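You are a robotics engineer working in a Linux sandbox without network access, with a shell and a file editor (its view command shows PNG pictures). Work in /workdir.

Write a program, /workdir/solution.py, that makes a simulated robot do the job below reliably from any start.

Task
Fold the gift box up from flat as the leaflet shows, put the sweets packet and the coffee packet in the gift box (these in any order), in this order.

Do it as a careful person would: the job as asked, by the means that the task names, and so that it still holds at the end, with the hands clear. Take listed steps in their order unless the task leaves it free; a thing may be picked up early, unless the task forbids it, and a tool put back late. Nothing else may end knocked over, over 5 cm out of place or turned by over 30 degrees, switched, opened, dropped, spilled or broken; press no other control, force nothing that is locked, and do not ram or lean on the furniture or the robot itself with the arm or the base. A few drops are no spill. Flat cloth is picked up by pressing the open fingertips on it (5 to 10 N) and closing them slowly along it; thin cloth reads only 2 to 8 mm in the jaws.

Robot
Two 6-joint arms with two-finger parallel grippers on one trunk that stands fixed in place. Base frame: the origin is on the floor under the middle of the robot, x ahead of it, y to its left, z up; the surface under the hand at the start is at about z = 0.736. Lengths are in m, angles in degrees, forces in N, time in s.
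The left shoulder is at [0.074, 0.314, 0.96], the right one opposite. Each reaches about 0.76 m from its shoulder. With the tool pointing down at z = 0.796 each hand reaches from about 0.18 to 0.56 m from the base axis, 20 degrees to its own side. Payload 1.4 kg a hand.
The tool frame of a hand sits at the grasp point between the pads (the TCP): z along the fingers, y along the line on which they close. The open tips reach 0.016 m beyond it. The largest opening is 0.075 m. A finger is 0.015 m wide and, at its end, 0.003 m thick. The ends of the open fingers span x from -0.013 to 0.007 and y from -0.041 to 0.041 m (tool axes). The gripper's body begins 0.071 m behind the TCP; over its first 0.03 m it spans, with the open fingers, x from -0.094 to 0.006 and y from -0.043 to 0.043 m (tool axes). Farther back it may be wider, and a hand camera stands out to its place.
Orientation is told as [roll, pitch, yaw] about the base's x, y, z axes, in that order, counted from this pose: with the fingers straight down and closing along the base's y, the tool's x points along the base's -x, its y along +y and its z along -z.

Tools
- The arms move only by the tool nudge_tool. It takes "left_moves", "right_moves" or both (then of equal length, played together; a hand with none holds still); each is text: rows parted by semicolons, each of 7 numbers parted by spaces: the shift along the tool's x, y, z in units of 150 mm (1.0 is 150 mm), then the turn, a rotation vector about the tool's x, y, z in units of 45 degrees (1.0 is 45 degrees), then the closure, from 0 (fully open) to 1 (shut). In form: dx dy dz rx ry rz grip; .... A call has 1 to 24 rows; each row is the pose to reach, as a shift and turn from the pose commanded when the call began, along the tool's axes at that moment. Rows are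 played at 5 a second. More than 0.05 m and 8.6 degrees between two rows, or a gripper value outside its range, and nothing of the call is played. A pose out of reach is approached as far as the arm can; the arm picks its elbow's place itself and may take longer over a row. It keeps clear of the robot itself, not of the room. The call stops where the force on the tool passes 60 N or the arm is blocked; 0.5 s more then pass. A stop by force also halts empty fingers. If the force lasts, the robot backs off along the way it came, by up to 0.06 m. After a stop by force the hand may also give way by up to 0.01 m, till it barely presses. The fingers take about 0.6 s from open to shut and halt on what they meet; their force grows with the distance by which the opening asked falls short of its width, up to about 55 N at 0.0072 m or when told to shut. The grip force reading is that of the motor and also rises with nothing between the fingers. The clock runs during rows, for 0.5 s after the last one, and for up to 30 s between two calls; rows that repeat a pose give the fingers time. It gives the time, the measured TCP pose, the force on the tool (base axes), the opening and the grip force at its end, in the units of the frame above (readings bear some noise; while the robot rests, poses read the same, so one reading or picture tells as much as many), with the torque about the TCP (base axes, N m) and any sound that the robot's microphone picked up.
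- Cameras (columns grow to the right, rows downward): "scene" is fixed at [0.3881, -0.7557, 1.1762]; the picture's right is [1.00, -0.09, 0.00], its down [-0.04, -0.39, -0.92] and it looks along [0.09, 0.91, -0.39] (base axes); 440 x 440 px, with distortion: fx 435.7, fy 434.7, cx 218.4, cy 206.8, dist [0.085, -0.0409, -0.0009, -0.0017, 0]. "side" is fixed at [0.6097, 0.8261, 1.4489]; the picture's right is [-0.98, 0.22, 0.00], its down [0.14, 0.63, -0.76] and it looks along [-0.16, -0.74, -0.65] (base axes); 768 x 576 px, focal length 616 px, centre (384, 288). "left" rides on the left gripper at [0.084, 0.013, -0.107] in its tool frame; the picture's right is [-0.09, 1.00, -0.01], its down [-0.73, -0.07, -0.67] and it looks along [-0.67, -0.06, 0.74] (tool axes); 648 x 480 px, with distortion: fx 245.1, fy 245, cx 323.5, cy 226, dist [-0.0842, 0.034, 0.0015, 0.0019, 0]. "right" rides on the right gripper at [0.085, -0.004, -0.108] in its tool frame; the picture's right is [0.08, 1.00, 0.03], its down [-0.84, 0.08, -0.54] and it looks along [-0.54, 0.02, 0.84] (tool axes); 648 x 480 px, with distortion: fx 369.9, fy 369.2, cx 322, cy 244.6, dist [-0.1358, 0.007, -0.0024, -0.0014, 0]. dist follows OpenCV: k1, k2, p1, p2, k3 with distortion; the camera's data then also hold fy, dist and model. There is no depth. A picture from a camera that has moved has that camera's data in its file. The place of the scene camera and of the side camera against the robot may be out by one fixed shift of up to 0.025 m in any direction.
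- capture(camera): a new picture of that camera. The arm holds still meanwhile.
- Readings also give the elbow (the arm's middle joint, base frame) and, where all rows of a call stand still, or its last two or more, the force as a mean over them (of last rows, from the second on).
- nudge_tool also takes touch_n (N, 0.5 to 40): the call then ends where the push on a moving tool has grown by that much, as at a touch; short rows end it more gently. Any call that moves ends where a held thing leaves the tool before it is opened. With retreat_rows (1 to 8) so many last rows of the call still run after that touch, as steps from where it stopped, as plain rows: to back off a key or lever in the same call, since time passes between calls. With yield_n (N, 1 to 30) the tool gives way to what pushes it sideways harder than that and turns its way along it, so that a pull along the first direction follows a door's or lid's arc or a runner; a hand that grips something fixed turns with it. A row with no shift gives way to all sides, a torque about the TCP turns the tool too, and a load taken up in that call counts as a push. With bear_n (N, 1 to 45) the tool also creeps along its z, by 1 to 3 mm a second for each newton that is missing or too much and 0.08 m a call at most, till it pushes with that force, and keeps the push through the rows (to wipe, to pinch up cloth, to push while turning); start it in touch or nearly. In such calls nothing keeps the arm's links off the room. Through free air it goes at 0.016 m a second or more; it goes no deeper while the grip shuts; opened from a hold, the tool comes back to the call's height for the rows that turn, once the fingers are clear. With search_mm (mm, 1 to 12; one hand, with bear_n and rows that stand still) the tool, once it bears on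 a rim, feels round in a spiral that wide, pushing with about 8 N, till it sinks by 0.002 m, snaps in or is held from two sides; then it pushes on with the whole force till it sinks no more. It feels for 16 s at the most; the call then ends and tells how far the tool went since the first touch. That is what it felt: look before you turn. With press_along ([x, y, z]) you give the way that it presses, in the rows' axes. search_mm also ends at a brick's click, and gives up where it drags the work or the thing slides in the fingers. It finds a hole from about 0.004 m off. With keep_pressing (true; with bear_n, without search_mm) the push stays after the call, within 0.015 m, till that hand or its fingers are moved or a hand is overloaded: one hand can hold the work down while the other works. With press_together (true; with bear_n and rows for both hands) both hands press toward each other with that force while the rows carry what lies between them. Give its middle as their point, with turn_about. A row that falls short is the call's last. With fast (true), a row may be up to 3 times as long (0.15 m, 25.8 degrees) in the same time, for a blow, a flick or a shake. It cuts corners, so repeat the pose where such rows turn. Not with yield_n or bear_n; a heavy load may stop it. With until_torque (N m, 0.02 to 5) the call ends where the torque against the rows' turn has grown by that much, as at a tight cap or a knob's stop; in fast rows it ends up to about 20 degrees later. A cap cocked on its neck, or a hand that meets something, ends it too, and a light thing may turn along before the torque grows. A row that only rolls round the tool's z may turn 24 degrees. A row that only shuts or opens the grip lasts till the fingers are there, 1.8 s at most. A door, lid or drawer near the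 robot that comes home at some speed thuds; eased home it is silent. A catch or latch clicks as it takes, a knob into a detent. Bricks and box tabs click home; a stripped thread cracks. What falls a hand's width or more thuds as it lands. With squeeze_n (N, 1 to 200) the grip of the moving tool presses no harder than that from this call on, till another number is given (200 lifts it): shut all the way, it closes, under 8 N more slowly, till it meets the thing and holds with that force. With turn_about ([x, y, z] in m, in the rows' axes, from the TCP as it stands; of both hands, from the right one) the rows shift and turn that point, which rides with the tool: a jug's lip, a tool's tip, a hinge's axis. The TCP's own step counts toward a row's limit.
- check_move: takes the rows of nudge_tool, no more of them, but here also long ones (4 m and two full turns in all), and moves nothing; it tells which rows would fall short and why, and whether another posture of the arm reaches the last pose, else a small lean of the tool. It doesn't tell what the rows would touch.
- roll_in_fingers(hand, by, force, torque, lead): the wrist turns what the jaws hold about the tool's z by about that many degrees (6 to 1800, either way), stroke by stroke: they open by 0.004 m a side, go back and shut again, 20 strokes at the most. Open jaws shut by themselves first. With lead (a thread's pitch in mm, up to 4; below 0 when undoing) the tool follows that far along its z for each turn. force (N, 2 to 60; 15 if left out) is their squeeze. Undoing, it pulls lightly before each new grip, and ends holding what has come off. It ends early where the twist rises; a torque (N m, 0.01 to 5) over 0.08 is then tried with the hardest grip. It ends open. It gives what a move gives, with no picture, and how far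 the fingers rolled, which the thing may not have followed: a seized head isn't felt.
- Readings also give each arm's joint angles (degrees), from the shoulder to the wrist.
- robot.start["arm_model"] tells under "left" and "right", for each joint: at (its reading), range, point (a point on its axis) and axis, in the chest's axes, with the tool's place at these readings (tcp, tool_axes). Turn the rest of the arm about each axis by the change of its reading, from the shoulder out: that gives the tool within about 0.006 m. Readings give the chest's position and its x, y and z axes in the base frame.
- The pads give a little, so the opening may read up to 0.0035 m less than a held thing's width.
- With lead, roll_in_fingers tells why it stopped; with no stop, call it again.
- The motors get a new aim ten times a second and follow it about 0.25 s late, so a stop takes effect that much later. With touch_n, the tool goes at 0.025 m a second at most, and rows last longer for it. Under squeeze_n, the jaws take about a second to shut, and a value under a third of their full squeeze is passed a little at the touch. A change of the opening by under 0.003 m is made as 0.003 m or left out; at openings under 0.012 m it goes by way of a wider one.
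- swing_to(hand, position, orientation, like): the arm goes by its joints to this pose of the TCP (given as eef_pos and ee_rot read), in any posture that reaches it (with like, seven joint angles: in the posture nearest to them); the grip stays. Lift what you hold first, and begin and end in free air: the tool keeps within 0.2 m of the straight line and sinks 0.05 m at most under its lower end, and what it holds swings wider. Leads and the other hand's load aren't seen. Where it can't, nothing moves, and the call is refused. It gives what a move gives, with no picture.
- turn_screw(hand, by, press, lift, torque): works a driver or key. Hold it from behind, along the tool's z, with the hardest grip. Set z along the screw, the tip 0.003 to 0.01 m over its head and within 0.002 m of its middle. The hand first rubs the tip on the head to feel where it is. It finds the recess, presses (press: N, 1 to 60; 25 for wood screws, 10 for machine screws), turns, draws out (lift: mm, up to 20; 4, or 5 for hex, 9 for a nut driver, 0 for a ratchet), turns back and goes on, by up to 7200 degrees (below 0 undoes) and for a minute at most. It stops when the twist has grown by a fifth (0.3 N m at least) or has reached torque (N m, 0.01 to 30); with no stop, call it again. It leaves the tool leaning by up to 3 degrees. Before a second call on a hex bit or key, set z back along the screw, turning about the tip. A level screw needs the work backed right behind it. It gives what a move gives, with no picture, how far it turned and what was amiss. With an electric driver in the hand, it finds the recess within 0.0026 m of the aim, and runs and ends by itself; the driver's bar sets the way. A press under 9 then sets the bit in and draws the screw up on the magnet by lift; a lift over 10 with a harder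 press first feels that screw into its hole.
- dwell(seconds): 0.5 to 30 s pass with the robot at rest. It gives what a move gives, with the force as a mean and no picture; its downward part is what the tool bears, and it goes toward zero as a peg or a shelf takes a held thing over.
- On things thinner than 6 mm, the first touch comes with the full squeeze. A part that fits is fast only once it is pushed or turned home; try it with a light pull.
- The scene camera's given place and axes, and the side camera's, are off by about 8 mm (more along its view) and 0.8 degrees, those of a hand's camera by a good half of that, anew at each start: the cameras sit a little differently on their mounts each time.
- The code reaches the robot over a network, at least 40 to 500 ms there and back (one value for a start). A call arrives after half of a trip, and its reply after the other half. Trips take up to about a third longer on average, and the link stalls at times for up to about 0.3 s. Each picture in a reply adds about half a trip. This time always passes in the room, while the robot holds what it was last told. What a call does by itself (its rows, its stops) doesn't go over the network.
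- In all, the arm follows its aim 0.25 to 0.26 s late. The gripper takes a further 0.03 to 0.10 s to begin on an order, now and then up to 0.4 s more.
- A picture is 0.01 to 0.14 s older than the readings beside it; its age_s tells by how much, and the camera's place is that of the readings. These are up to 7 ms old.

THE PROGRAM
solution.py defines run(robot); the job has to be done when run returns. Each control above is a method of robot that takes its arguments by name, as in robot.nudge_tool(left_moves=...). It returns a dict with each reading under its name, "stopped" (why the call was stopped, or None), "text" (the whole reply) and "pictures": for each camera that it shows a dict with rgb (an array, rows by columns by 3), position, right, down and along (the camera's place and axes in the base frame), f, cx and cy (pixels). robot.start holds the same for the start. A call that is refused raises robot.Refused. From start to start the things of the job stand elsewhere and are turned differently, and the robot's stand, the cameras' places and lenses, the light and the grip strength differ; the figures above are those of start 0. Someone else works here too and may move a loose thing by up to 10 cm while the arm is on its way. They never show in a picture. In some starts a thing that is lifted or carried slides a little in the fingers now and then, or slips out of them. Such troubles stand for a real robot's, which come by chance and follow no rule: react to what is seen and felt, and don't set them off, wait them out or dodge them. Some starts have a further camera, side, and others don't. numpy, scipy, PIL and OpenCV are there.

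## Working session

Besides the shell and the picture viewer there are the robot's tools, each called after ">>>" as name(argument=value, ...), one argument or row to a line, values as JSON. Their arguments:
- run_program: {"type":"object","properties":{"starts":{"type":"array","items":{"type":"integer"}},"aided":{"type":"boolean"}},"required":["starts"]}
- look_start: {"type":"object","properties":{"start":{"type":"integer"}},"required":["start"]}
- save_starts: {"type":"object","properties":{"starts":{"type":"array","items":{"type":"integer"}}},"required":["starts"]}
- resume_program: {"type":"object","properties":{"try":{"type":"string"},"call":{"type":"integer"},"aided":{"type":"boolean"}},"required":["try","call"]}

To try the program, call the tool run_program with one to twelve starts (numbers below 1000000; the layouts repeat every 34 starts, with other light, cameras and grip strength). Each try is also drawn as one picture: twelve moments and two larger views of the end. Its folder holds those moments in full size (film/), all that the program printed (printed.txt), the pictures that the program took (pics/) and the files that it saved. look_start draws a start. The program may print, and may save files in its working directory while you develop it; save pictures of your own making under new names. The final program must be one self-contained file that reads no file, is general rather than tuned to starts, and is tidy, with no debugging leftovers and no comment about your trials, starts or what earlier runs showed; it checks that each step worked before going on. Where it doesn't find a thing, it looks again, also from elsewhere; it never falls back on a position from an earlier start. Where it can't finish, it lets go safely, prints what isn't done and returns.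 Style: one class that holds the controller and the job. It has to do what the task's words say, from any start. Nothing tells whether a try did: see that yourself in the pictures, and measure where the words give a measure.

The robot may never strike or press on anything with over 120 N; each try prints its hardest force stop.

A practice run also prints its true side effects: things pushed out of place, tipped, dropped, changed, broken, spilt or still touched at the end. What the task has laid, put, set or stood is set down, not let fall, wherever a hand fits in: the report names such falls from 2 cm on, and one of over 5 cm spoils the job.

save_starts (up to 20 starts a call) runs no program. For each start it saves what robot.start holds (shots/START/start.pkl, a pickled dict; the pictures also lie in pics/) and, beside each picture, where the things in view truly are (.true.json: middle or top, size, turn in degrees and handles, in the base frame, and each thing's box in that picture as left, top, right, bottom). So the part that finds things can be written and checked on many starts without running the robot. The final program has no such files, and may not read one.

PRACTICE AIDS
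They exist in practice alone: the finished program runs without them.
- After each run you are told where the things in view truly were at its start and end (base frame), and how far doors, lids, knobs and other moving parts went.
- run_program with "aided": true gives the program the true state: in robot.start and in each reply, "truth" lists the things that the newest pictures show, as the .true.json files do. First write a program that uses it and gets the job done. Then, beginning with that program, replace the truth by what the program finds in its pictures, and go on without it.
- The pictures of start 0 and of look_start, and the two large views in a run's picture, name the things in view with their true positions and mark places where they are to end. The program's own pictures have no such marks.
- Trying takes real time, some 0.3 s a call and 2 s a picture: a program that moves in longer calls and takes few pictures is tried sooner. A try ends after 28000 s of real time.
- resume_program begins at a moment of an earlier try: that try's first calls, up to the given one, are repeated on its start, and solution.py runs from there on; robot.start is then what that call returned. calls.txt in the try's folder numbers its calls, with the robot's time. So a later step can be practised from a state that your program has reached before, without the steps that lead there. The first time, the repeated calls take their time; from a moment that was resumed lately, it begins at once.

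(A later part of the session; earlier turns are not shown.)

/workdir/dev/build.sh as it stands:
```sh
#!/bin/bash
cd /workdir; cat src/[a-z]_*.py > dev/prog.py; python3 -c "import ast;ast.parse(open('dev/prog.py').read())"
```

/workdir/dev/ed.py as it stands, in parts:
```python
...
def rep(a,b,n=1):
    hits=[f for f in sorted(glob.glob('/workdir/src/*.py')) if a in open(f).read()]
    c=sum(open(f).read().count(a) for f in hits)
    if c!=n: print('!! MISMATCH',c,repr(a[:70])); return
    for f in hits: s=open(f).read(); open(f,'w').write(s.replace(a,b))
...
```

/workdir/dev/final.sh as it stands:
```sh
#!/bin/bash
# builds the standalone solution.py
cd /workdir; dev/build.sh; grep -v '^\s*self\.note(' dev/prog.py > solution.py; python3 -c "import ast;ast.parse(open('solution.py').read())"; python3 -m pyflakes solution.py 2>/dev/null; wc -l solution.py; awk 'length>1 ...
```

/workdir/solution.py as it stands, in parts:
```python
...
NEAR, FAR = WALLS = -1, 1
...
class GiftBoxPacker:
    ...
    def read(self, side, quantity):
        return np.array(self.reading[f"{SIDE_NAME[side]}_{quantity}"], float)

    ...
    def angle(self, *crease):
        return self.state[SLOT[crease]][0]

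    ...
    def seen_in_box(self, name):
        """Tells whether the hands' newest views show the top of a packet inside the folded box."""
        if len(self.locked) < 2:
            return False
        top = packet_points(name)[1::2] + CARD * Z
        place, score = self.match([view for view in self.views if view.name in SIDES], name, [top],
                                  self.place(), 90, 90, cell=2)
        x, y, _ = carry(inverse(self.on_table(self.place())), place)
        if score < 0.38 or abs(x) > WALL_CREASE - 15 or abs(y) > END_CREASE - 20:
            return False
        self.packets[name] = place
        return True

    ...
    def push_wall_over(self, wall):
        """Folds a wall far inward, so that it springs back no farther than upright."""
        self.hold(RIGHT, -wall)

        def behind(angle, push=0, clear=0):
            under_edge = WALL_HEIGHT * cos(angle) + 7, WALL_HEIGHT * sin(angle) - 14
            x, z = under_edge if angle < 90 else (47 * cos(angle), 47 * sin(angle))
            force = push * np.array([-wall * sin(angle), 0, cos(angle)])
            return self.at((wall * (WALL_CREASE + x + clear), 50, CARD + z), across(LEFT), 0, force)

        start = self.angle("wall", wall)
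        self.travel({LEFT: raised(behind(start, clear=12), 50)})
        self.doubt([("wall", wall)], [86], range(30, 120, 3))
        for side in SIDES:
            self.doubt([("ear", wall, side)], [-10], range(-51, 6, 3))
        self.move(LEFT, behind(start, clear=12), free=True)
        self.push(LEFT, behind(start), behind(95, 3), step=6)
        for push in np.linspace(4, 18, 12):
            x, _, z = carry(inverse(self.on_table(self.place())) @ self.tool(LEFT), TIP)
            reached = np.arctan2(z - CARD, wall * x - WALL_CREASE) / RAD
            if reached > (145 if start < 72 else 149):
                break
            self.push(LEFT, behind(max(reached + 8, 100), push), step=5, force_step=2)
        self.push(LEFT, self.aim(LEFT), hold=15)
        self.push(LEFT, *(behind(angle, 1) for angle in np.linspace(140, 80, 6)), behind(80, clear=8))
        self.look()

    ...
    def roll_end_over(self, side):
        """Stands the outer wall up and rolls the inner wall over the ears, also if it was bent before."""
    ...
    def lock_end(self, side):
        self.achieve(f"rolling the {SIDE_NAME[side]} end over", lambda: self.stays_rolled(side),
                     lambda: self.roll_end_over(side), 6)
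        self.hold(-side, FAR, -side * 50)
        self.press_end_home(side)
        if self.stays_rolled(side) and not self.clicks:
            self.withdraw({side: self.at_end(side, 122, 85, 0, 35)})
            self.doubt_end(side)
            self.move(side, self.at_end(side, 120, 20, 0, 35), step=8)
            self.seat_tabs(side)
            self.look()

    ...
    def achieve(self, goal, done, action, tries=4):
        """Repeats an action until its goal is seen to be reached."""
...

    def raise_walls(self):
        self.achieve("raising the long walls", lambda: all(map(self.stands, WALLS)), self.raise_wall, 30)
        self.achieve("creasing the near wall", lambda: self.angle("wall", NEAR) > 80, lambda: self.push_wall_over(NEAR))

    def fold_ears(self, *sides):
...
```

```bash
cd /workdir && python3 - <<'E'
def sub(p,old,new):
    t=open(p).read(); assert t.count(old)==1,(p,old); open(p,'w').write(t.replace(old,new))
import glob
def where(old): return next(p for p in glob.glob('src/*.py') if old in open(p).read())
for old,new in (
 ('if reached > (145 if start < 72 else 149):','if reached > (149 if start < 72 else 153):'),
 ('lambda: self.roll_end_over(side), 6)','lambda: self.roll_end_over(side), 3)'),
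 ('''        self.achieve("creasing the near wall", lambda: self.angle("wall", NEAR) > 80, lambda: self.push_wall_over(NEAR))
''','''        upright_enough = iter((84, 84, 82, 80, 78))
        self.achieve("creasing the near wall", lambda: self.angle("wall", NEAR) > next(upright_enough),
                     lambda: self.push_wall_over(NEAR))
'''),
 ('''    def raise_walls(self):
''','''    def raise_walls(self):
        """The near wall has to stand by itself: if it leans out, its ears stick up into the way of the ends."""
'''),
 ('''        if score < 0.38 or abs(x)''','''        enough = 0.25 if name in self.packed else 0.38
        if score < enough or abs(x)'''),
): sub(where(old),old,new)
E
dev/final.sh; cp solution.py tmp/cand_163.py; diff tmp/cand_161.py solution.py | grep '^>'
```

```text
1650 solution.py
>         overexposed = (rgb[..., 0] > 251) & (rgb[..., 2] > rgb[..., 1] + 4) & (blueness > 0.016) & (blueness < 0.08)
>         pink = (rosy & (redness > 0.055) | overexposed) & (redness < 0.3)
>         maybe_pink = (rosy & (redness > 0.033) | overexposed | washed_out) & (redness < 0.37)
>         enough = 0.25 if name in self.packed else 0.38
>         if score < enough or abs(x) > WALL_CREASE - 15 or abs(y) > END_CREASE - 20:
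>             if reached > (149 if start < 72 else 153):
>                      lambda: self.roll_end_over(side), 3)
>         """The near wall has to stand by itself: if it leans out, its ears stick up into the way of the ends."""
>         upright_enough = iter((84, 84, 82, 80, 78))
>         self.achieve("creasing the near wall", lambda: self.angle("wall", NEAR) > next(upright_enough),
>                      lambda: self.push_wall_over(NEAR))
```

>>> run_program(
  starts=[228,236,22,215,242,243],
  aided=false,
)

```text
start 228: the program ran to its end; ended at 894 s after 514 calls; force stops 0; side effects: none; picture: runs/163_start228/film.png
truly, at the start (base frame, m): gift box middle [0.415, -0.119, 0.746], turned -1.0 degrees; sweets packet middle [0.52, 0.222, 0.76], turned 110.0 degrees; gift box inside top [0.415, -0.115, 0.747], turned -1.0 degrees; coffee packet middle [0.377, -0.386, 0.762], turned -15.0 degrees; gift box left front ear middle [0.278, -0.21, 0.746], turned to 0.0 degrees (shut 90.0, open 0.0); gift box front wall middle [0.413, -0.215, 0.746], turned to 0.0 degrees (shut 90.0, open 0.0); gift box left outer wall middle [0.278, -0.116, 0.746], turned to 0.0 degrees (shut 90.0, open 0.0); gift box left wall top middle [0.245, -0.115, 0.746], turned to 0.0 degrees (shut 90.0, open 0.0); gift box left inner wall middle [0.214, -0.114, 0.746], turned to 0.0 degrees (shut 90.0, open 0.0); gift box left back ear middle [0.283, -0.022, 0.746], turned to 0.0 degrees (shut 90.0, open 0.0); gift box right front ear middle [0.548, -0.217, 0.746], turned to 0.0 degrees (shut 90.0, open 0.0); gift box back wall middle [0.418, -0.024, 0.746], turned to 0.0 degrees (shut 90.0, open 0.0); gift box right outer wall middle [0.553,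 -0.123, 0.746], turned to 0.0 degrees (shut 90.0, open 0.0); gift box right wall top middle [0.585, -0.123, 0.746], turned to 0.0 degrees (shut 90.0, open 0.0); gift box right back ear middle [0.552, -0.028, 0.746], turned to 0.0 degrees (shut 90.0, open 0.0); gift box right inner wall middle [0.617, -0.124, 0.746], turned to 0.0 degrees (shut 90.0, open 0.0)
truly, at the end (base frame, m): gift box middle [0.393, 0.006, 0.746], turned 91.0 degrees; sweets packet middle [0.39, 0.052, 0.763], turned -179.0 degrees; coffee packet middle [0.391, -0.041, 0.765], turned 0.0 degrees; gift box right wall top middle [0.391, 0.111, 0.804], turned to 88.6 degrees (shut 90.0, open 0.0); gift box left wall top middle [0.395, -0.099, 0.804], turned to 86.4 degrees (shut 90.0, open 0.0); gift box left outer wall middle [0.395, -0.103, 0.775], turned to 89.5 degrees (shut 90.0, open 0.0); gift box right outer wall middle [0.391, 0.114, 0.775], turned to 89.5 degrees (shut 90.0, open 0.0); gift box left inner wall middle [0.395, -0.096, 0.775], turned to 92.9 degrees (shut 90.0, open 0.0); gift box right inner wall middle [0.391, 0.107, 0.775], turned to 90.7 degrees (shut 90.0, open 0.0); gift box right back ear middle [0.354, 0.11, 0.774], turned to 89.6 degrees (shut 90.0, open 0.0); gift box left back ear middle [0.358, -0.1, 0.774], turned to 89.6 degrees (shut 90.0, open 0.0); gift box left front ear middle [0.432, -0.099, 0.774], turned to 89.6 degrees (shut 90.0, open 0.0); gift box right front ear middle [0.428, 0.112, 0.774], turned to 89.6 degrees (shut 90.0, open 0.0); gift box back wall middle [0.326, 0.005, 0.775], turned to 89.4 degrees (shut 90.0, open 0.0); gift box front wall middle [0.46, 0.007, 0.775], turned to 89.2 degrees (shut 90.0, open 0.0); leaflet middle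 [0.769, 0.058, 0.877], turned -92.0 degrees
truly, parts that move: gift box left front ear turns from 90 (shut) to 0 (open) degrees: 0 at the start, 0 to 160.9 on the way, 89.6 at the end; gift box front wall turns from 90 (shut) to 0 (open) degrees: 0 at the start, 0 to 113.2 on the way, 89.2 at the end; gift box left outer wall turns from 90 (shut) to 0 (open) degrees: 0 at the start, 0 to 90.4 on the way, 89.5 at the end; gift box left wall top turns from 90 (shut) to 0 (open) degrees: 0 at the start, 0 to 98.3 on the way, 86.4 at the end; gift box left inner wall turns from 90 (shut) to 0 (open) degrees: 0 at the start, 0 to 110.6 on the way, 92.9 at the end; gift box left back ear turns from 90 (shut) to 0 (open) degrees: 0 at the start, -23.6 to 146.1 on the way, 89.6 at the end; gift box right front ear turns from 90 (shut) to 0 (open) degrees: 0 at the start, 0 to 154.1 on the way, 89.6 at the end; gift box back wall turns from 90 (shut) to 0 (open) degrees: 0 at the start, 0 to 147.6 on the way, 89.4 at the end
The box is folded and both packets are in it.

start 236: the program ran to its end; ended at 873 s after 587 calls; force stops 0; side effects: none; picture: runs/163_start236/film.png
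truly, at the start (base frame, m): gift box middle [0.446, -0.021, 0.737], turned -130.0 degrees; sweets packet middle [0.374, 0.245, 0.751], turned -59.0 degrees; gift box inside top [0.449, -0.023, 0.738], turned -130.0 degrees; coffee packet middle [0.405, -0.425, 0.752], turned -47.0 degrees; gift box front wall middle [0.372, 0.041, 0.737], turned to 0.0 degrees (shut 90.0, open 0.0); gift box right inner wall middle [0.317, -0.176, 0.737], turned to 0.0 degrees (shut 90.0, open 0.0); gift box right wall top middle [0.337, -0.151, 0.737], turned to 0.0 degrees (shut 90.0, open 0.0); gift box left front ear middle [0.459, 0.143, 0.737], turned to 0.0 degrees (shut 90.0, open 0.0); gift box right outer wall middle [0.358, -0.126, 0.737], turned to 0.0 degrees (shut 90.0, open 0.0); gift box right back ear middle [0.432, -0.184, 0.737], turned to 0.0 degrees (shut 90.0, open 0.0); gift box right front ear middle [0.287, -0.064, 0.737], turned to 0.0 degrees (shut 90.0, open 0.0); gift box left outer wall middle [0.533, 0.085, 0.737], turned to 0.0 degrees (shut 90.0, open 0.0); gift box left wall top middle [0.554, 0.11, 0.737], turned to 0.0 degrees (shut 90.0, open 0.0); gift box back wall middle [0.519, -0.082, 0.737], turned to 0.0 degrees (shut 90.0, open 0.0); gift box left inner wall middle [0.574, 0.135, 0.737], turned to 0.0 degrees (shut 90.0, open 0.0); gift box left back ear middle [0.604, 0.023, 0.737], turned to 0.0 degrees (shut 90.0, open 0.0)
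truly, at the end (base frame, m): gift box middle [0.391, 0.001, 0.737], turned -89.0 degrees; sweets packet middle [0.39, 0.05, 0.754], turned 2.0 degrees; gift box inside top [0.395, 0.001, 0.738], turned -89.0 degrees; coffee packet middle [0.391, -0.045, 0.754], turned 0.0 degrees; gift box right wall top middle [0.393, -0.104, 0.795], turned to 90.5 degrees (shut 90.0, open 0.0); gift box left wall top middle [0.389, 0.106, 0.794], turned to 92.7 degrees (shut 90.0, open 0.0); gift box right outer wall middle [0.393, -0.107, 0.766], turned to 89.5 degrees (shut 90.0, open 0.0); gift box right inner wall middle [0.393, -0.1, 0.766], turned to 88.8 degrees (shut 90.0, open 0.0); gift box left outer wall middle [0.389, 0.11, 0.766], turned to 89.5 degrees (shut 90.0, open 0.0); gift box right front ear middle [0.356, -0.105, 0.765], turned to 89.6 degrees (shut 90.0, open 0.0); gift box right back ear middle [0.43, -0.103, 0.765], turned to 89.6 degrees (shut 90.0, open 0.0); gift box left inner wall middle [0.389, 0.103, 0.766], turned to 86.6 degrees (shut 90.0, open 0.0); gift box left back ear middle [0.426, 0.107, 0.765], turned to 89.6 degrees (shut 90.0, open 0.0); gift box left front ear middle [0.352, 0.106, 0.765], turned to 89.6 degrees (shut 90.0, open 0.0); gift box front wall middle [0.324, 0.0, 0.766], turned to 89.4 degrees (shut 90.0, open 0.0); gift box back wall middle [0.458, 0.002, 0.766], turned to 89.1 degrees (shut 90.0, open 0.0)
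truly, parts that move: gift box front wall turns from 90 (shut) to 0 (open) degrees: 0 at the start, 0 to 153.6 on the way, 89.4 at the end; gift box right inner wall turns from 90 (shut) to 0 (open) degrees: 0 at the start, 0 to 108.1 on the way, 88.8 at the end; gift box right wall top turns from 90 (shut) to 0 (open) degrees: 0 at the start, 0 to 98 on the way, 90.5 at the end; gift box left front ear turns from 90 (shut) to 0 (open) degrees: 0 at the start, -47.6 to 146.9 on the way, 89.6 at the end; gift box right outer wall turns from 90 (shut) to 0 (open) degrees: 0 at the start, -0.1 to 90.4 on the way, 89.5 at the end; gift box right back ear turns from 90 (shut) to 0 (open) degrees: 0 at the start, 0 to 156.3 on the way, 89.6 at the end; gift box right front ear turns from 90 (shut) to 0 (open) degrees: 0 at the start, -47.6 to 145.9 on the way, 89.6 at the end; gift box left outer wall turns from 90 (shut) to 0 (open) degrees: 0 at the start, 0 to 90.4 on the way, 89.5 at the end
Setback with packing the packets: the sweets packet has slipped out
The box is folded and both packets are in it.

start 22: the program ran to its end; ended at 1541 s after 902 calls; force stops 0; side effects: none; picture: runs/163_start22/film.png
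truly, at the start (base frame, m): gift box middle [0.367, -0.139, 0.747], turned -86.0 degrees; sweets packet middle [0.348, 0.305, 0.76], turned -14.0 degrees; gift box inside top [0.371, -0.139, 0.748], turned -86.0 degrees; coffee packet middle [0.245, -0.373, 0.762], turned -18.0 degrees; gift box right front ear middle [0.282, -0.28, 0.747], turned to 0.0 degrees (shut 90.0, open 0.0); gift box left front ear middle [0.263, -0.011, 0.747], turned to 0.0 degrees (shut 90.0, open 0.0); gift box right outer wall middle [0.376, -0.276, 0.747], turned to 0.0 degrees (shut 90.0, open 0.0); gift box left wall top middle [0.355, 0.031, 0.747], turned to 0.0 degrees (shut 90.0, open 0.0); gift box left inner wall middle [0.353, 0.062, 0.747], turned to 0.0 degrees (shut 90.0, open 0.0); gift box right wall top middle [0.378, -0.308, 0.747], turned to 0.0 degrees (shut 90.0, open 0.0); gift box left outer wall middle [0.357, -0.002, 0.747], turned to 0.0 degrees (shut 90.0, open 0.0); gift box front wall middle [0.271, -0.145, 0.747], turned to 0.0 degrees (shut 90.0, open 0.0); gift box right inner wall middle [0.38, -0.34, 0.747], turned to 0.0 degrees (shut 90.0, open 0.0); gift box right back ear middle [0.47, -0.267, 0.747], turned to 0.0 degrees (shut 90.0, open 0.0); gift box left back ear middle [0.452, 0.002, 0.747], turned to 0.0 degrees (shut 90.0, open 0.0); gift box back wall middle [0.462, -0.132, 0.747], turned to 0.0 degrees (shut 90.0, open 0.0)
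truly, at the end (base frame, m): gift box middle [0.381, 0.0, 0.747], turned -89.0 degrees; sweets packet middle [0.383, 0.042, 0.763], turned 0.0 degrees; gift box inside top [0.385, 0.0, 0.748], turned -89.0 degrees; coffee packet middle [0.379, -0.047, 0.765], turned 0.0 degrees; gift box left wall top middle [0.38, 0.105, 0.805], turned to 90.7 degrees (shut 90.0, open 0.0); gift box right wall top middle [0.382, -0.105, 0.805], turned to 87.1 degrees (shut 90.0, open 0.0); gift box left outer wall middle [0.38, 0.109, 0.776], turned to 89.5 degrees (shut 90.0, open 0.0); gift box right outer wall middle [0.382, -0.108, 0.776], turned to 89.5 degrees (shut 90.0, open 0.0); gift box right inner wall middle [0.382, -0.101, 0.777], turned to 92.2 degrees (shut 90.0, open 0.0); gift box left inner wall middle [0.38, 0.101, 0.776], turned to 88.6 degrees (shut 90.0, open 0.0); gift box left front ear middle [0.343, 0.105, 0.775], turned to 89.6 degrees (shut 90.0, open 0.0); gift box right front ear middle [0.345, -0.105, 0.775], turned to 89.6 degrees (shut 90.0, open 0.0); gift box left back ear middle [0.418, 0.106, 0.775], turned to 89.6 degrees (shut 90.0, open 0.0); gift box right back ear middle [0.419, -0.105, 0.775], turned to 89.6 degrees (shut 90.0, open 0.0); gift box front wall middle [0.315, -0.001, 0.776], turned to 89.4 degrees (shut 90.0, open 0.0); gift box back wall middle [0.448, 0.001, 0.776], turned to 89.1 degrees (shut 90.0, open 0.0)
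truly, parts that move: gift box right front ear turns from 90 (shut) to 0 (open) degrees: 0 at the start, -35.6 to 146.3 on the way, 89.6 at the end; gift box left front ear turns from 90 (shut) to 0 (open) degrees: 0 at the start, -35.6 to 143.3 on the way, 89.6 at the end; gift box right outer wall turns from 90 (shut) to 0 (open) degrees: 0 at the start, 0 to 90.4 on the way, 89.5 at the end; gift box left wall top turns from 90 (shut) to 0 (open) degrees: 0 at the start, 0 to 99.1 on the way, 90.7 at the end; gift box left inner wall turns from 90 (shut) to 0 (open) degrees: 0 at the start, 0 to 107 on the way, 88.6 at the end; gift box right wall top turns from 90 (shut) to 0 (open) degrees: 0 at the start, 0 to 99.4 on the way, 87.1 at the end; gift box left outer wall turns from 90 (shut) to 0 (open) degrees: 0 at the start, 0 to 90.4 on the way, 89.5 at the end; gift box front wall turns from 90 (shut) to 0 (open) degrees: 0 at the start, 0 to 150.7 on the way, 89.4 at the end
The box is folded and both packets are in it.

start 215: the program ran to its end; ended at 1042 s after 686 calls; force stops 0; side effects: none; picture: runs/163_start215/film.png
truly, at the start (base frame, m): gift box middle [0.369, -0.134, 0.736], turned 64.0 degrees; sweets packet middle [0.308, 0.24, 0.75], turned -121.0 degrees; gift box inside top [0.365, -0.132, 0.737], turned 64.0 degrees; coffee packet middle [0.34, -0.505, 0.752], turned 122.0 degrees; gift box right back ear middle [0.344, 0.028, 0.736], turned to 0.0 degrees (shut 90.0, open 0.0); gift box left inner wall middle [0.279, -0.315, 0.736], turned to 0.0 degrees (shut 90.0, open 0.0); gift box left wall top middle [0.293, -0.286, 0.736], turned to 0.0 degrees (shut 90.0, open 0.0); gift box left front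 ear middle [0.393, -0.297, 0.736], turned to 0.0 degrees (shut 90.0, open 0.0); gift box back wall middle [0.283, -0.092, 0.736], turned to 0.0 degrees (shut 90.0, open 0.0); gift box left outer wall middle [0.307, -0.257, 0.736], turned to 0.0 degrees (shut 90.0, open 0.0); gift box right outer wall middle [0.43, -0.011, 0.736], turned to 0.0 degrees (shut 90.0, open 0.0); gift box right wall top middle [0.444, 0.018, 0.736], turned to 0.0 degrees (shut 90.0, open 0.0); gift box right inner wall middle [0.458, 0.047, 0.736], turned to 0.0 degrees (shut 90.0, open 0.0); gift box left back ear middle [0.224, -0.213, 0.736], turned to 0.0 degrees (shut 90.0, open 0.0); gift box front wall middle [0.454, -0.177, 0.736], turned to 0.0 degrees (shut 90.0, open 0.0); gift box right front ear middle [0.513, -0.055, 0.736], turned to 0.0 degrees (shut 90.0, open 0.0)
truly, at the end (base frame, m): gift box middle [0.39, -0.008, 0.736], turned 87.0 degrees; sweets packet middle [0.393, 0.039, 0.753], turned 177.0 degrees; gift box inside top [0.386, -0.008, 0.737], turned 87.0 degrees; coffee packet middle [0.382, -0.052, 0.755], turned 178.0 degrees; gift box left wall top middle [0.385, -0.113, 0.794], turned to 89.8 degrees (shut 90.0, open 0.0); gift box right wall top middle [0.396, 0.097, 0.794], turned to 83.1 degrees (shut 90.0, open 0.0); gift box left outer wall middle [0.385, -0.117, 0.765], turned to 89.5 degrees (shut 90.0, open 0.0); gift box left inner wall middle [0.385, -0.109, 0.765], turned to 89.5 degrees (shut 90.0, open 0.0); gift box left front ear middle [0.422, -0.115, 0.764], turned to 89.6 degrees (shut 90.0, open 0.0); gift box right outer wall middle [0.396, 0.1, 0.765], turned to 89.6 degrees (shut 90.0, open 0.0); gift box left back ear middle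 [0.348, -0.111, 0.764], turned to 89.6 degrees (shut 90.0, open 0.0); gift box right inner wall middle [0.395, 0.093, 0.766], turned to 96.1 degrees (shut 90.0, open 0.0); gift box right back ear middle [0.359, 0.099, 0.764], turned to 89.6 degrees (shut 90.0, open 0.0); gift box right front ear middle [0.432, 0.095, 0.764], turned to 89.6 degrees (shut 90.0, open 0.0); gift box front wall middle [0.457, -0.011, 0.765], turned to 89.8 degrees (shut 90.0, open 0.0); gift box back wall middle [0.324, -0.005, 0.765], turned to 89.4 degrees (shut 90.0, open 0.0)
truly, parts that move: gift box right back ear turns from 90 (shut) to 0 (open) degrees: 0 at the start, -15.8 to 149.8 on the way, 89.6 at the end; gift box left inner wall turns from 90 (shut) to 0 (open) degrees: 0 at the start, 0 to 109.4 on the way, 89.5 at the end; gift box left wall top turns from 90 (shut) to 0 (open) degrees: 0 at the start, 0 to 99.4 on the way, 89.8 at the end; gift box left front ear turns from 90 (shut) to 0 (open) degrees: 0 at the start, 0 to 161.6 on the way, 89.6 at the end; gift box back wall turns from 90 (shut) to 0 (open) degrees: 0 at the start, 0 to 145 on the way, 89.4 at the end; gift box left outer wall turns from 90 (shut) to 0 (open) degrees: 0 at the start, 0 to 90.4 on the way, 89.5 at the end; gift box right outer wall turns from 90 (shut) to 0 (open) degrees: 0 at the start, 0 to 90.4 on the way, 89.6 at the end; gift box right wall top turns from 90 (shut) to 0 (open) degrees: 0 at the start, 0 to 98.6 on the way, 83.1 at the end
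The box is folded and both packets are in it.

start 242: the program ran to its end; ended at 1066 s after 755 calls; force stops 0; side effects: none; picture: runs/163_start242/film.png
truly, at the start (base frame, m): gift box middle [0.407, -0.094, 0.732], turned -87.0 degrees; sweets packet middle [0.253, 0.223, 0.745], turned -95.0 degrees; gift box inside top [0.411, -0.094, 0.734], turned -87.0 degrees; coffee packet middle [0.424, -0.394, 0.749], turned 28.0 degrees; gift box left front ear middle [0.306, 0.036, 0.732], turned to 0.0 degrees (shut 90.0, open 0.0); gift box right front ear middle [0.319, -0.233, 0.732], turned to 0.0 degrees (shut 90.0, open 0.0); gift box right wall top middle [0.415, -0.263, 0.732], turned to 0.0 degrees (shut 90.0, open 0.0); gift box right outer wall middle [0.414, -0.231, 0.732], turned to 0.0 degrees (shut 90.0, open 0.0); gift box right inner wall middle [0.417, -0.295, 0.732], turned to 0.0 degrees (shut 90.0, open 0.0); gift box left wall top middle [0.398, 0.076, 0.732], turned to 0.0 degrees (shut 90.0, open 0.0); gift box left inner wall middle [0.397, 0.108, 0.732], turned to 0.0 degrees (shut 90.0, open 0.0); gift box left outer wall middle [0.4, 0.044, 0.732], turned to 0.0 degrees (shut 90.0, open 0.0); gift box front wall middle [0.311, -0.099, 0.732], turned to 0.0 degrees (shut 90.0, open 0.0); gift box right back ear middle [0.508, -0.224, 0.732], turned to 0.0 degrees (shut 90.0, open 0.0); gift box left back ear middle [0.494, 0.045, 0.732], turned to 0.0 degrees (shut 90.0, open 0.0); gift box back wall middle [0.502, -0.089, 0.732], turned to 0.0 degrees (shut 90.0, open 0.0)
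truly, at the end (base frame, m): gift box middle [0.394, -0.005, 0.732], turned -90.0 degrees; sweets packet middle [0.39, 0.043, 0.748], turned 1.0 degrees; gift box inside top [0.398, -0.005, 0.734], turned -90.0 degrees; coffee packet middle [0.388, -0.05, 0.752], turned 0.0 degrees; gift box right wall top middle [0.393, -0.11, 0.79], turned to 92.1 degrees (shut 90.0, open 0.0); gift box left wall top middle [0.394, 0.1, 0.79], turned to 88.3 degrees (shut 90.0, open 0.0); gift box right outer wall middle [0.393, -0.113, 0.761], turned to 89.5 degrees (shut 90.0, open 0.0); gift box left outer wall middle [0.394, 0.104, 0.761], turned to 89.5 degrees (shut 90.0, open 0.0); gift box right inner wall middle [0.393, -0.106, 0.761], turned to 87.2 degrees (shut 90.0, open 0.0); gift box left inner wall middle [0.394, 0.097, 0.762], turned to 91.0 degrees (shut 90.0, open 0.0); gift box right back ear middle [0.43, -0.11, 0.76], turned to 89.6 degrees (shut 90.0, open 0.0); gift box right front ear middle [0.356, -0.11, 0.76], turned to 89.6 degrees (shut 90.0, open 0.0); gift box left back ear middle [0.432, 0.1, 0.76], turned to 89.6 degrees (shut 90.0, open 0.0); gift box left front ear middle [0.357, 0.101, 0.76], turned to 89.6 degrees (shut 90.0, open 0.0); gift box back wall middle [0.46, -0.005, 0.761], turned to 89.2 degrees (shut 90.0, open 0.0); gift box front wall middle [0.327, -0.004, 0.761], turned to 89.4 degrees (shut 90.0, open 0.0)
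truly, parts that move: gift box left front ear turns from 90 (shut) to 0 (open) degrees: 0 at the start, -38.1 to 144.4 on the way, 89.6 at the end; gift box right front ear turns from 90 (shut) to 0 (open) degrees: 0 at the start, -38.1 to 145.5 on the way, 89.6 at the end; gift box right wall top turns from 90 (shut) to 0 (open) degrees: 0 at the start, 0 to 99.4 on the way, 92.1 at the end; gift box right outer wall turns from 90 (shut) to 0 (open) degrees: 0 at the start, 0 to 90.4 on the way, 89.5 at the end; gift box right inner wall turns from 90 (shut) to 0 (open) degrees: 0 at the start, 0 to 110.2 on the way, 87.2 at the end; gift box left wall top turns from 90 (shut) to 0 (open) degrees: 0 at the start, 0 to 98.4 on the way, 88.3 at the end; gift box left inner wall turns from 90 (shut) to 0 (open) degrees: 0 at the start, 0 to 109 on the way, 91 at the end; gift box left outer wall turns from 90 (shut) to 0 (open) degrees: 0 at the start, 0 to 90.4 on the way, 89.5 at the end
The box is folded and both packets are in it.

start 243: the program ran to its end; ended at 1106 s after 664 calls; force stops 0; side effects: none; picture: runs/163_start243/film.png
truly, at the start (base frame, m): gift box middle [0.516, -0.186, 0.737], turned 104.0 degrees; sweets packet middle [0.505, 0.144, 0.75], turned -60.0 degrees; gift box inside top [0.512, -0.187, 0.739], turned 104.0 degrees; coffee packet middle [0.339, -0.445, 0.754], turned -178.0 degrees; gift box back wall middle [0.423, -0.209, 0.737], turned to 0.0 degrees (shut 90.0, open 0.0); gift box left back ear middle [0.457, -0.339, 0.737], turned to 0.0 degrees (shut 90.0, open 0.0); gift box right back ear middle [0.392, -0.078, 0.737], turned to 0.0 degrees (shut 90.0, open 0.0); gift box left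 outer wall middle [0.55, -0.319, 0.737], turned to 0.0 degrees (shut 90.0, open 0.0); gift box left wall top middle [0.557, -0.35, 0.737], turned to 0.0 degrees (shut 90.0, open 0.0); gift box left inner wall middle [0.565, -0.381, 0.737], turned to 0.0 degrees (shut 90.0, open 0.0); gift box right outer wall middle [0.482, -0.052, 0.737], turned to 0.0 degrees (shut 90.0, open 0.0); gift box right wall top middle [0.474, -0.021, 0.737], turned to 0.0 degrees (shut 90.0, open 0.0)
truly, at the end (base frame, m): gift box middle [0.395, -0.007, 0.737], turned 90.0 degrees; sweets packet middle [0.387, 0.04, 0.753], turned 0.0 degrees; gift box inside top [0.391, -0.007, 0.739], turned 90.0 degrees; coffee packet middle [0.392, -0.052, 0.757], turned 180.0 degrees; gift box left wall top middle [0.395, -0.112, 0.796], turned to 88.0 degrees (shut 90.0, open 0.0); gift box right wall top middle [0.395, 0.098, 0.796], turned to 83.9 degrees (shut 90.0, open 0.0); gift box left outer wall middle [0.395, -0.116, 0.767], turned to 89.5 degrees (shut 90.0, open 0.0); gift box left inner wall middle [0.395, -0.109, 0.767], turned to 91.3 degrees (shut 90.0, open 0.0); gift box right outer wall middle [0.395, 0.101, 0.767], turned to 89.5 degrees (shut 90.0, open 0.0); gift box left back ear middle [0.358, -0.112, 0.766], turned to 89.6 degrees (shut 90.0, open 0.0); gift box right inner wall middle [0.395, 0.094, 0.768], turned to 95.4 degrees (shut 90.0, open 0.0); gift box left front ear middle [0.432, -0.112, 0.766], turned to 89.6 degrees (shut 90.0, open 0.0); gift box right front ear middle [0.432, 0.098, 0.766], turned to 89.6 degrees (shut 90.0, open 0.0); gift box right back ear middle [0.358, 0.098, 0.766], turned to 89.6 degrees (shut 90.0, open 0.0); gift box back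 wall middle [0.328, -0.007, 0.767], turned to 89.4 degrees (shut 90.0, open 0.0); gift box front wall middle [0.462, -0.007, 0.767], turned to 89.2 degrees (shut 90.0, open 0.0)
truly, parts that move: gift box back wall turns from 90 (shut) to 0 (open) degrees: 0 at the start, 0 to 150.6 on the way, 89.4 at the end; gift box left back ear turns from 90 (shut) to 0 (open) degrees: 0 at the start, -35.4 to 146.6 on the way, 89.6 at the end; gift box right back ear turns from 90 (shut) to 0 (open) degrees: 0 at the start, -35.4 to 143.8 on the way, 89.6 at the end; gift box left outer wall turns from 90 (shut) to 0 (open) degrees: 0 at the start, 0 to 90.4 on the way, 89.5 at the end; gift box left wall top turns from 90 (shut) to 0 (open) degrees: 0 at the start, 0 to 98.1 on the way, 88 at the end; gift box left inner wall turns from 90 (shut) to 0 (open) degrees: 0 at the start, 0 to 108.9 on the way, 91.3 at the end; gift box right outer wall turns from 90 (shut) to 0 (open) degrees: 0 at the start, 0 to 90.4 on the way, 89.5 at the end; gift box right wall top turns from 90 (shut) to 0 (open) degrees: 0 at the start, 0 to 98.2 on the way, 83.9 at the end
The box is folded and both packets are in it.
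```

```bash
cd /workdir && cmp solution.py tmp/cand_163.py && echo same; wc -l solution.py
```

```text
same
1650 solution.py
```

```bash
cd /workdir && ls -dt */ | head; d=$(ls -dt */163* 2>/dev/null | head -8); echo "$d"; for x in $d; do echo "$x first=$(find $x -type f -printf '%TH:%TM\n' | sort | head -1) last=$(find $x -type f -printf '%TH:%TM\n' | sort | tail -1)"; done; ls -l --time-style=full-iso solution.py tmp/cand_163.py; nproc
```

```text
runs/
tmp/
dev/
__pycache__/
src/
shots/
pics/
start0/
runs/163_start22
runs/163_start243
runs/163_start215
runs/163_start242
runs/163_start228
runs/163_start236
runs/163_start22 first=00:00 last=15:20
runs/163_start243 first=00:00 last=15:13
runs/163_start215 first=00:00 last=15:13
runs/163_start242 first=00:00 last=15:11
runs/163_start228 first=00:00 last=15:11
runs/163_start236 first=00:00 last=15:10
-rw-r--r-- 1 agent agent 85547 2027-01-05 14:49:05.894116385 +0000 solution.py
-rw-r--r-- 1 agent agent 85547 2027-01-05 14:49:05.978116389 +0000 tmp/cand_163.py
2
```

>>> run_program(
  starts=[244,245],
)

```text
start 244: the program ran to its end; ended at 1126 s after 798 calls; force stops 0; side effects: none; picture: runs/164_start244/film.png
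truly, at the start (base frame, m): gift box middle [0.445, 0.061, 0.733], turned -61.0 degrees; sweets packet middle [0.553, 0.42, 0.747], turned 114.0 degrees; gift box inside top [0.449, 0.063, 0.735], turned -61.0 degrees; coffee packet middle [0.625, -0.343, 0.748], turned -43.0 degrees; gift box left inner wall middle [0.347, 0.237, 0.733], turned to 0.0 degrees (shut 90.0, open 0.0); gift box left wall top middle [0.362, 0.209, 0.733], turned to 0.0 degrees (shut 90.0, open 0.0); gift box left outer wall middle [0.378, 0.181, 0.733], turned to 0.0 degrees (shut 90.0, open 0.0); gift box left back ear middle [0.462, 0.224, 0.733], turned to 0.0 degrees (shut 90.0, open 0.0); gift box left front ear middle [0.297, 0.132, 0.733], turned to 0.0 degrees (shut 90.0, open 0.0); gift box right front ear middle [0.429, -0.103, 0.733], turned to 0.0 degrees (shut 90.0, open 0.0)
truly, at the end (base frame, m): gift box middle [0.395, -0.002, 0.733], turned -92.0 degrees; sweets packet middle [0.394, 0.042, 0.75], turned 178.0 degrees; gift box inside top [0.399, -0.002, 0.735], turned -92.0 degrees; coffee packet middle [0.393, -0.046, 0.751], turned -3.0 degrees; gift box left wall top middle [0.399, 0.104, 0.792], turned to 85.6 degrees (shut 90.0, open 0.0); gift box right wall top middle [0.391, -0.107, 0.791], turned to 87.8 degrees (shut 90.0, open 0.0); gift box left outer wall middle [0.399, 0.107, 0.762], turned to 89.5 degrees (shut 90.0, open 0.0); gift box right outer wall middle [0.391, -0.11, 0.762], turned to 89.5 degrees (shut 90.0, open 0.0); gift box left inner wall middle [0.399, 0.1, 0.763], turned to 93.7 degrees (shut 90.0, open 0.0); gift box right inner wall middle [0.391, -0.103, 0.763], turned to 91.5 degrees (shut 90.0, open 0.0); gift box left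 front ear middle [0.362, 0.105, 0.761], turned to 89.6 degrees (shut 90.0, open 0.0); gift box right back ear middle [0.428, -0.108, 0.761], turned to 89.6 degrees (shut 90.0, open 0.0); gift box left back ear middle [0.436, 0.102, 0.761], turned to 89.6 degrees (shut 90.0, open 0.0); gift box right front ear middle [0.354, -0.105, 0.761], turned to 89.6 degrees (shut 90.0, open 0.0); gift box front wall middle [0.328, 0.001, 0.762], turned to 89.4 degrees (shut 90.0, open 0.0); gift box back wall middle [0.462, -0.004, 0.762], turned to 89.2 degrees (shut 90.0, open 0.0)
truly, parts that move: gift box left inner wall turns from 90 (shut) to 0 (open) degrees: 0 at the start, 0 to 108.2 on the way, 93.7 at the end; gift box left wall top turns from 90 (shut) to 0 (open) degrees: 0 at the start, -0.1 to 98.9 on the way, 85.6 at the end; gift box left outer wall turns from 90 (shut) to 0 (open) degrees: 0 at the start, 0 to 90.4 on the way, 89.5 at the end; gift box left back ear turns from 90 (shut) to 0 (open) degrees: 0 at the start, 0 to 160.4 on the way, 89.6 at the end; gift box left front ear turns from 90 (shut) to 0 (open) degrees: 0 at the start, -24 to 143.4 on the way, 89.6 at the end; gift box right front ear turns from 90 (shut) to 0 (open) degrees: 0 at the start, -24 to 147.4 on the way, 89.6 at the end; gift box front wall turns from 90 (shut) to 0 (open) degrees: 0 at the start, 0 to 147.4 on the way, 89.4 at the end; gift box right outer wall turns from 90 (shut) to 0 (open) degrees: 0 at the start, 0 to 90.4 on the way, 89.5 at the end
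Setback with putting the coffee aside: a finger came down on the coffee packet
The box is folded and both packets are in it.

start 245: the program ran to its end; ended at 1071 s after 671 calls; force stops 0; side effects: none; picture: runs/164_start245/film.png
truly, at the start (base frame, m): gift box middle [0.497, -0.104, 0.735], turned -66.0 degrees; sweets packet middle [0.42, 0.241, 0.749], turned -172.0 degrees; gift box inside top [0.501, -0.102, 0.737], turned -66.0 degrees; coffee packet middle [0.451, -0.468, 0.752], turned -84.0 degrees; gift box left front ear middle [0.356, -0.019, 0.735], turned to 0.0 degrees (shut 90.0, open 0.0); gift box left inner wall middle [0.416, 0.081, 0.735], turned to 0.0 degrees (shut 90.0, open 0.0); gift box left wall top middle [0.429, 0.052, 0.735], turned to 0.0 degrees (shut 90.0, open 0.0); gift box left outer wall middle [0.442, 0.022, 0.735], turned to 0.0 degrees (shut 90.0, open 0.0); gift box front wall middle [0.409, -0.142, 0.735], turned to 0.0 degrees (shut 90.0, open 0.0); gift box left back ear middle [0.529, 0.057, 0.735], turned to 0.0 degrees (shut 90.0, open 0.0); gift box back wall middle [0.585, -0.065, 0.735], turned to 0.0 degrees (shut 90.0, open 0.0); gift box right front ear middle [0.465, -0.265, 0.735], turned to 0.0 degrees (shut 90.0, open 0.0); gift box right outer wall middle [0.552, -0.23, 0.735], turned to 0.0 degrees (shut 90.0, open 0.0)
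truly, at the end (base frame, m): gift box middle [0.379, -0.008, 0.735], turned -92.0 degrees; sweets packet middle [0.375, 0.042, 0.752], turned 178.0 degrees; gift box inside top [0.383, -0.009, 0.737], turned -92.0 degrees; coffee packet middle [0.368, -0.055, 0.755], turned -1.0 degrees; gift box left wall top middle [0.383, 0.097, 0.793], turned to 86.8 degrees (shut 90.0, open 0.0); gift box right wall top middle [0.375, -0.114, 0.793], turned to 93.7 degrees (shut 90.0, open 0.0); gift box left outer wall middle [0.383, 0.1, 0.764], turned to 89.5 degrees (shut 90.0, open 0.0); gift box right outer wall middle [0.375, -0.117, 0.764], turned to 89.5 degrees (shut 90.0, open 0.0); gift box left inner wall middle [0.383, 0.093, 0.765], turned to 92.4 degrees (shut 90.0, open 0.0); gift box right inner wall middle [0.375, -0.11, 0.764], turned to 85.6 degrees (shut 90.0, open 0.0); gift box left front ear middle [0.346, 0.098, 0.763], turned to 89.6 degrees (shut 90.0, open 0.0); gift box left back ear middle [0.42, 0.095, 0.763], turned to 89.6 degrees (shut 90.0, open 0.0); gift box right back ear middle [0.412, -0.115, 0.763], turned to 89.6 degrees (shut 90.0, open 0.0); gift box right front ear middle [0.338, -0.112, 0.763], turned to 89.6 degrees (shut 90.0, open 0.0); gift box back wall middle [0.446, -0.011, 0.764], turned to 89.3 degrees (shut 90.0, open 0.0); gift box front wall middle [0.313, -0.006, 0.764], turned to 89.5 degrees (shut 90.0, open 0.0)
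truly, parts that move: gift box left front ear turns from 90 (shut) to 0 (open) degrees: 0 at the start, -26.4 to 143.2 on the way, 89.6 at the end; gift box left inner wall turns from 90 (shut) to 0 (open) degrees: 0 at the start, 0 to 108.6 on the way, 92.4 at the end; gift box left wall top turns from 90 (shut) to 0 (open) degrees: 0 at the start, 0 to 99.4 on the way, 86.8 at the end; gift box left outer wall turns from 90 (shut) to 0 (open) degrees: 0 at the start, 0 to 90.4 on the way, 89.5 at the end; gift box front wall turns from 90 (shut) to 0 (open) degrees: 0 at the start, 0 to 148.3 on the way, 89.5 at the end; gift box left back ear turns from 90 (shut) to 0 (open) degrees: 0 at the start, 0 to 158.5 on the way, 89.6 at the end; gift box back wall turns from 90 (shut) to 0 (open) degrees: 0 at the start, 0 to 112 on the way, 89.3 at the end; gift box right front ear turns from 90 (shut) to 0 (open) degrees: 0 at the start, -26.4 to 150.9 on the way, 89.6 at the end
The box is folded and both packets are in it.
```

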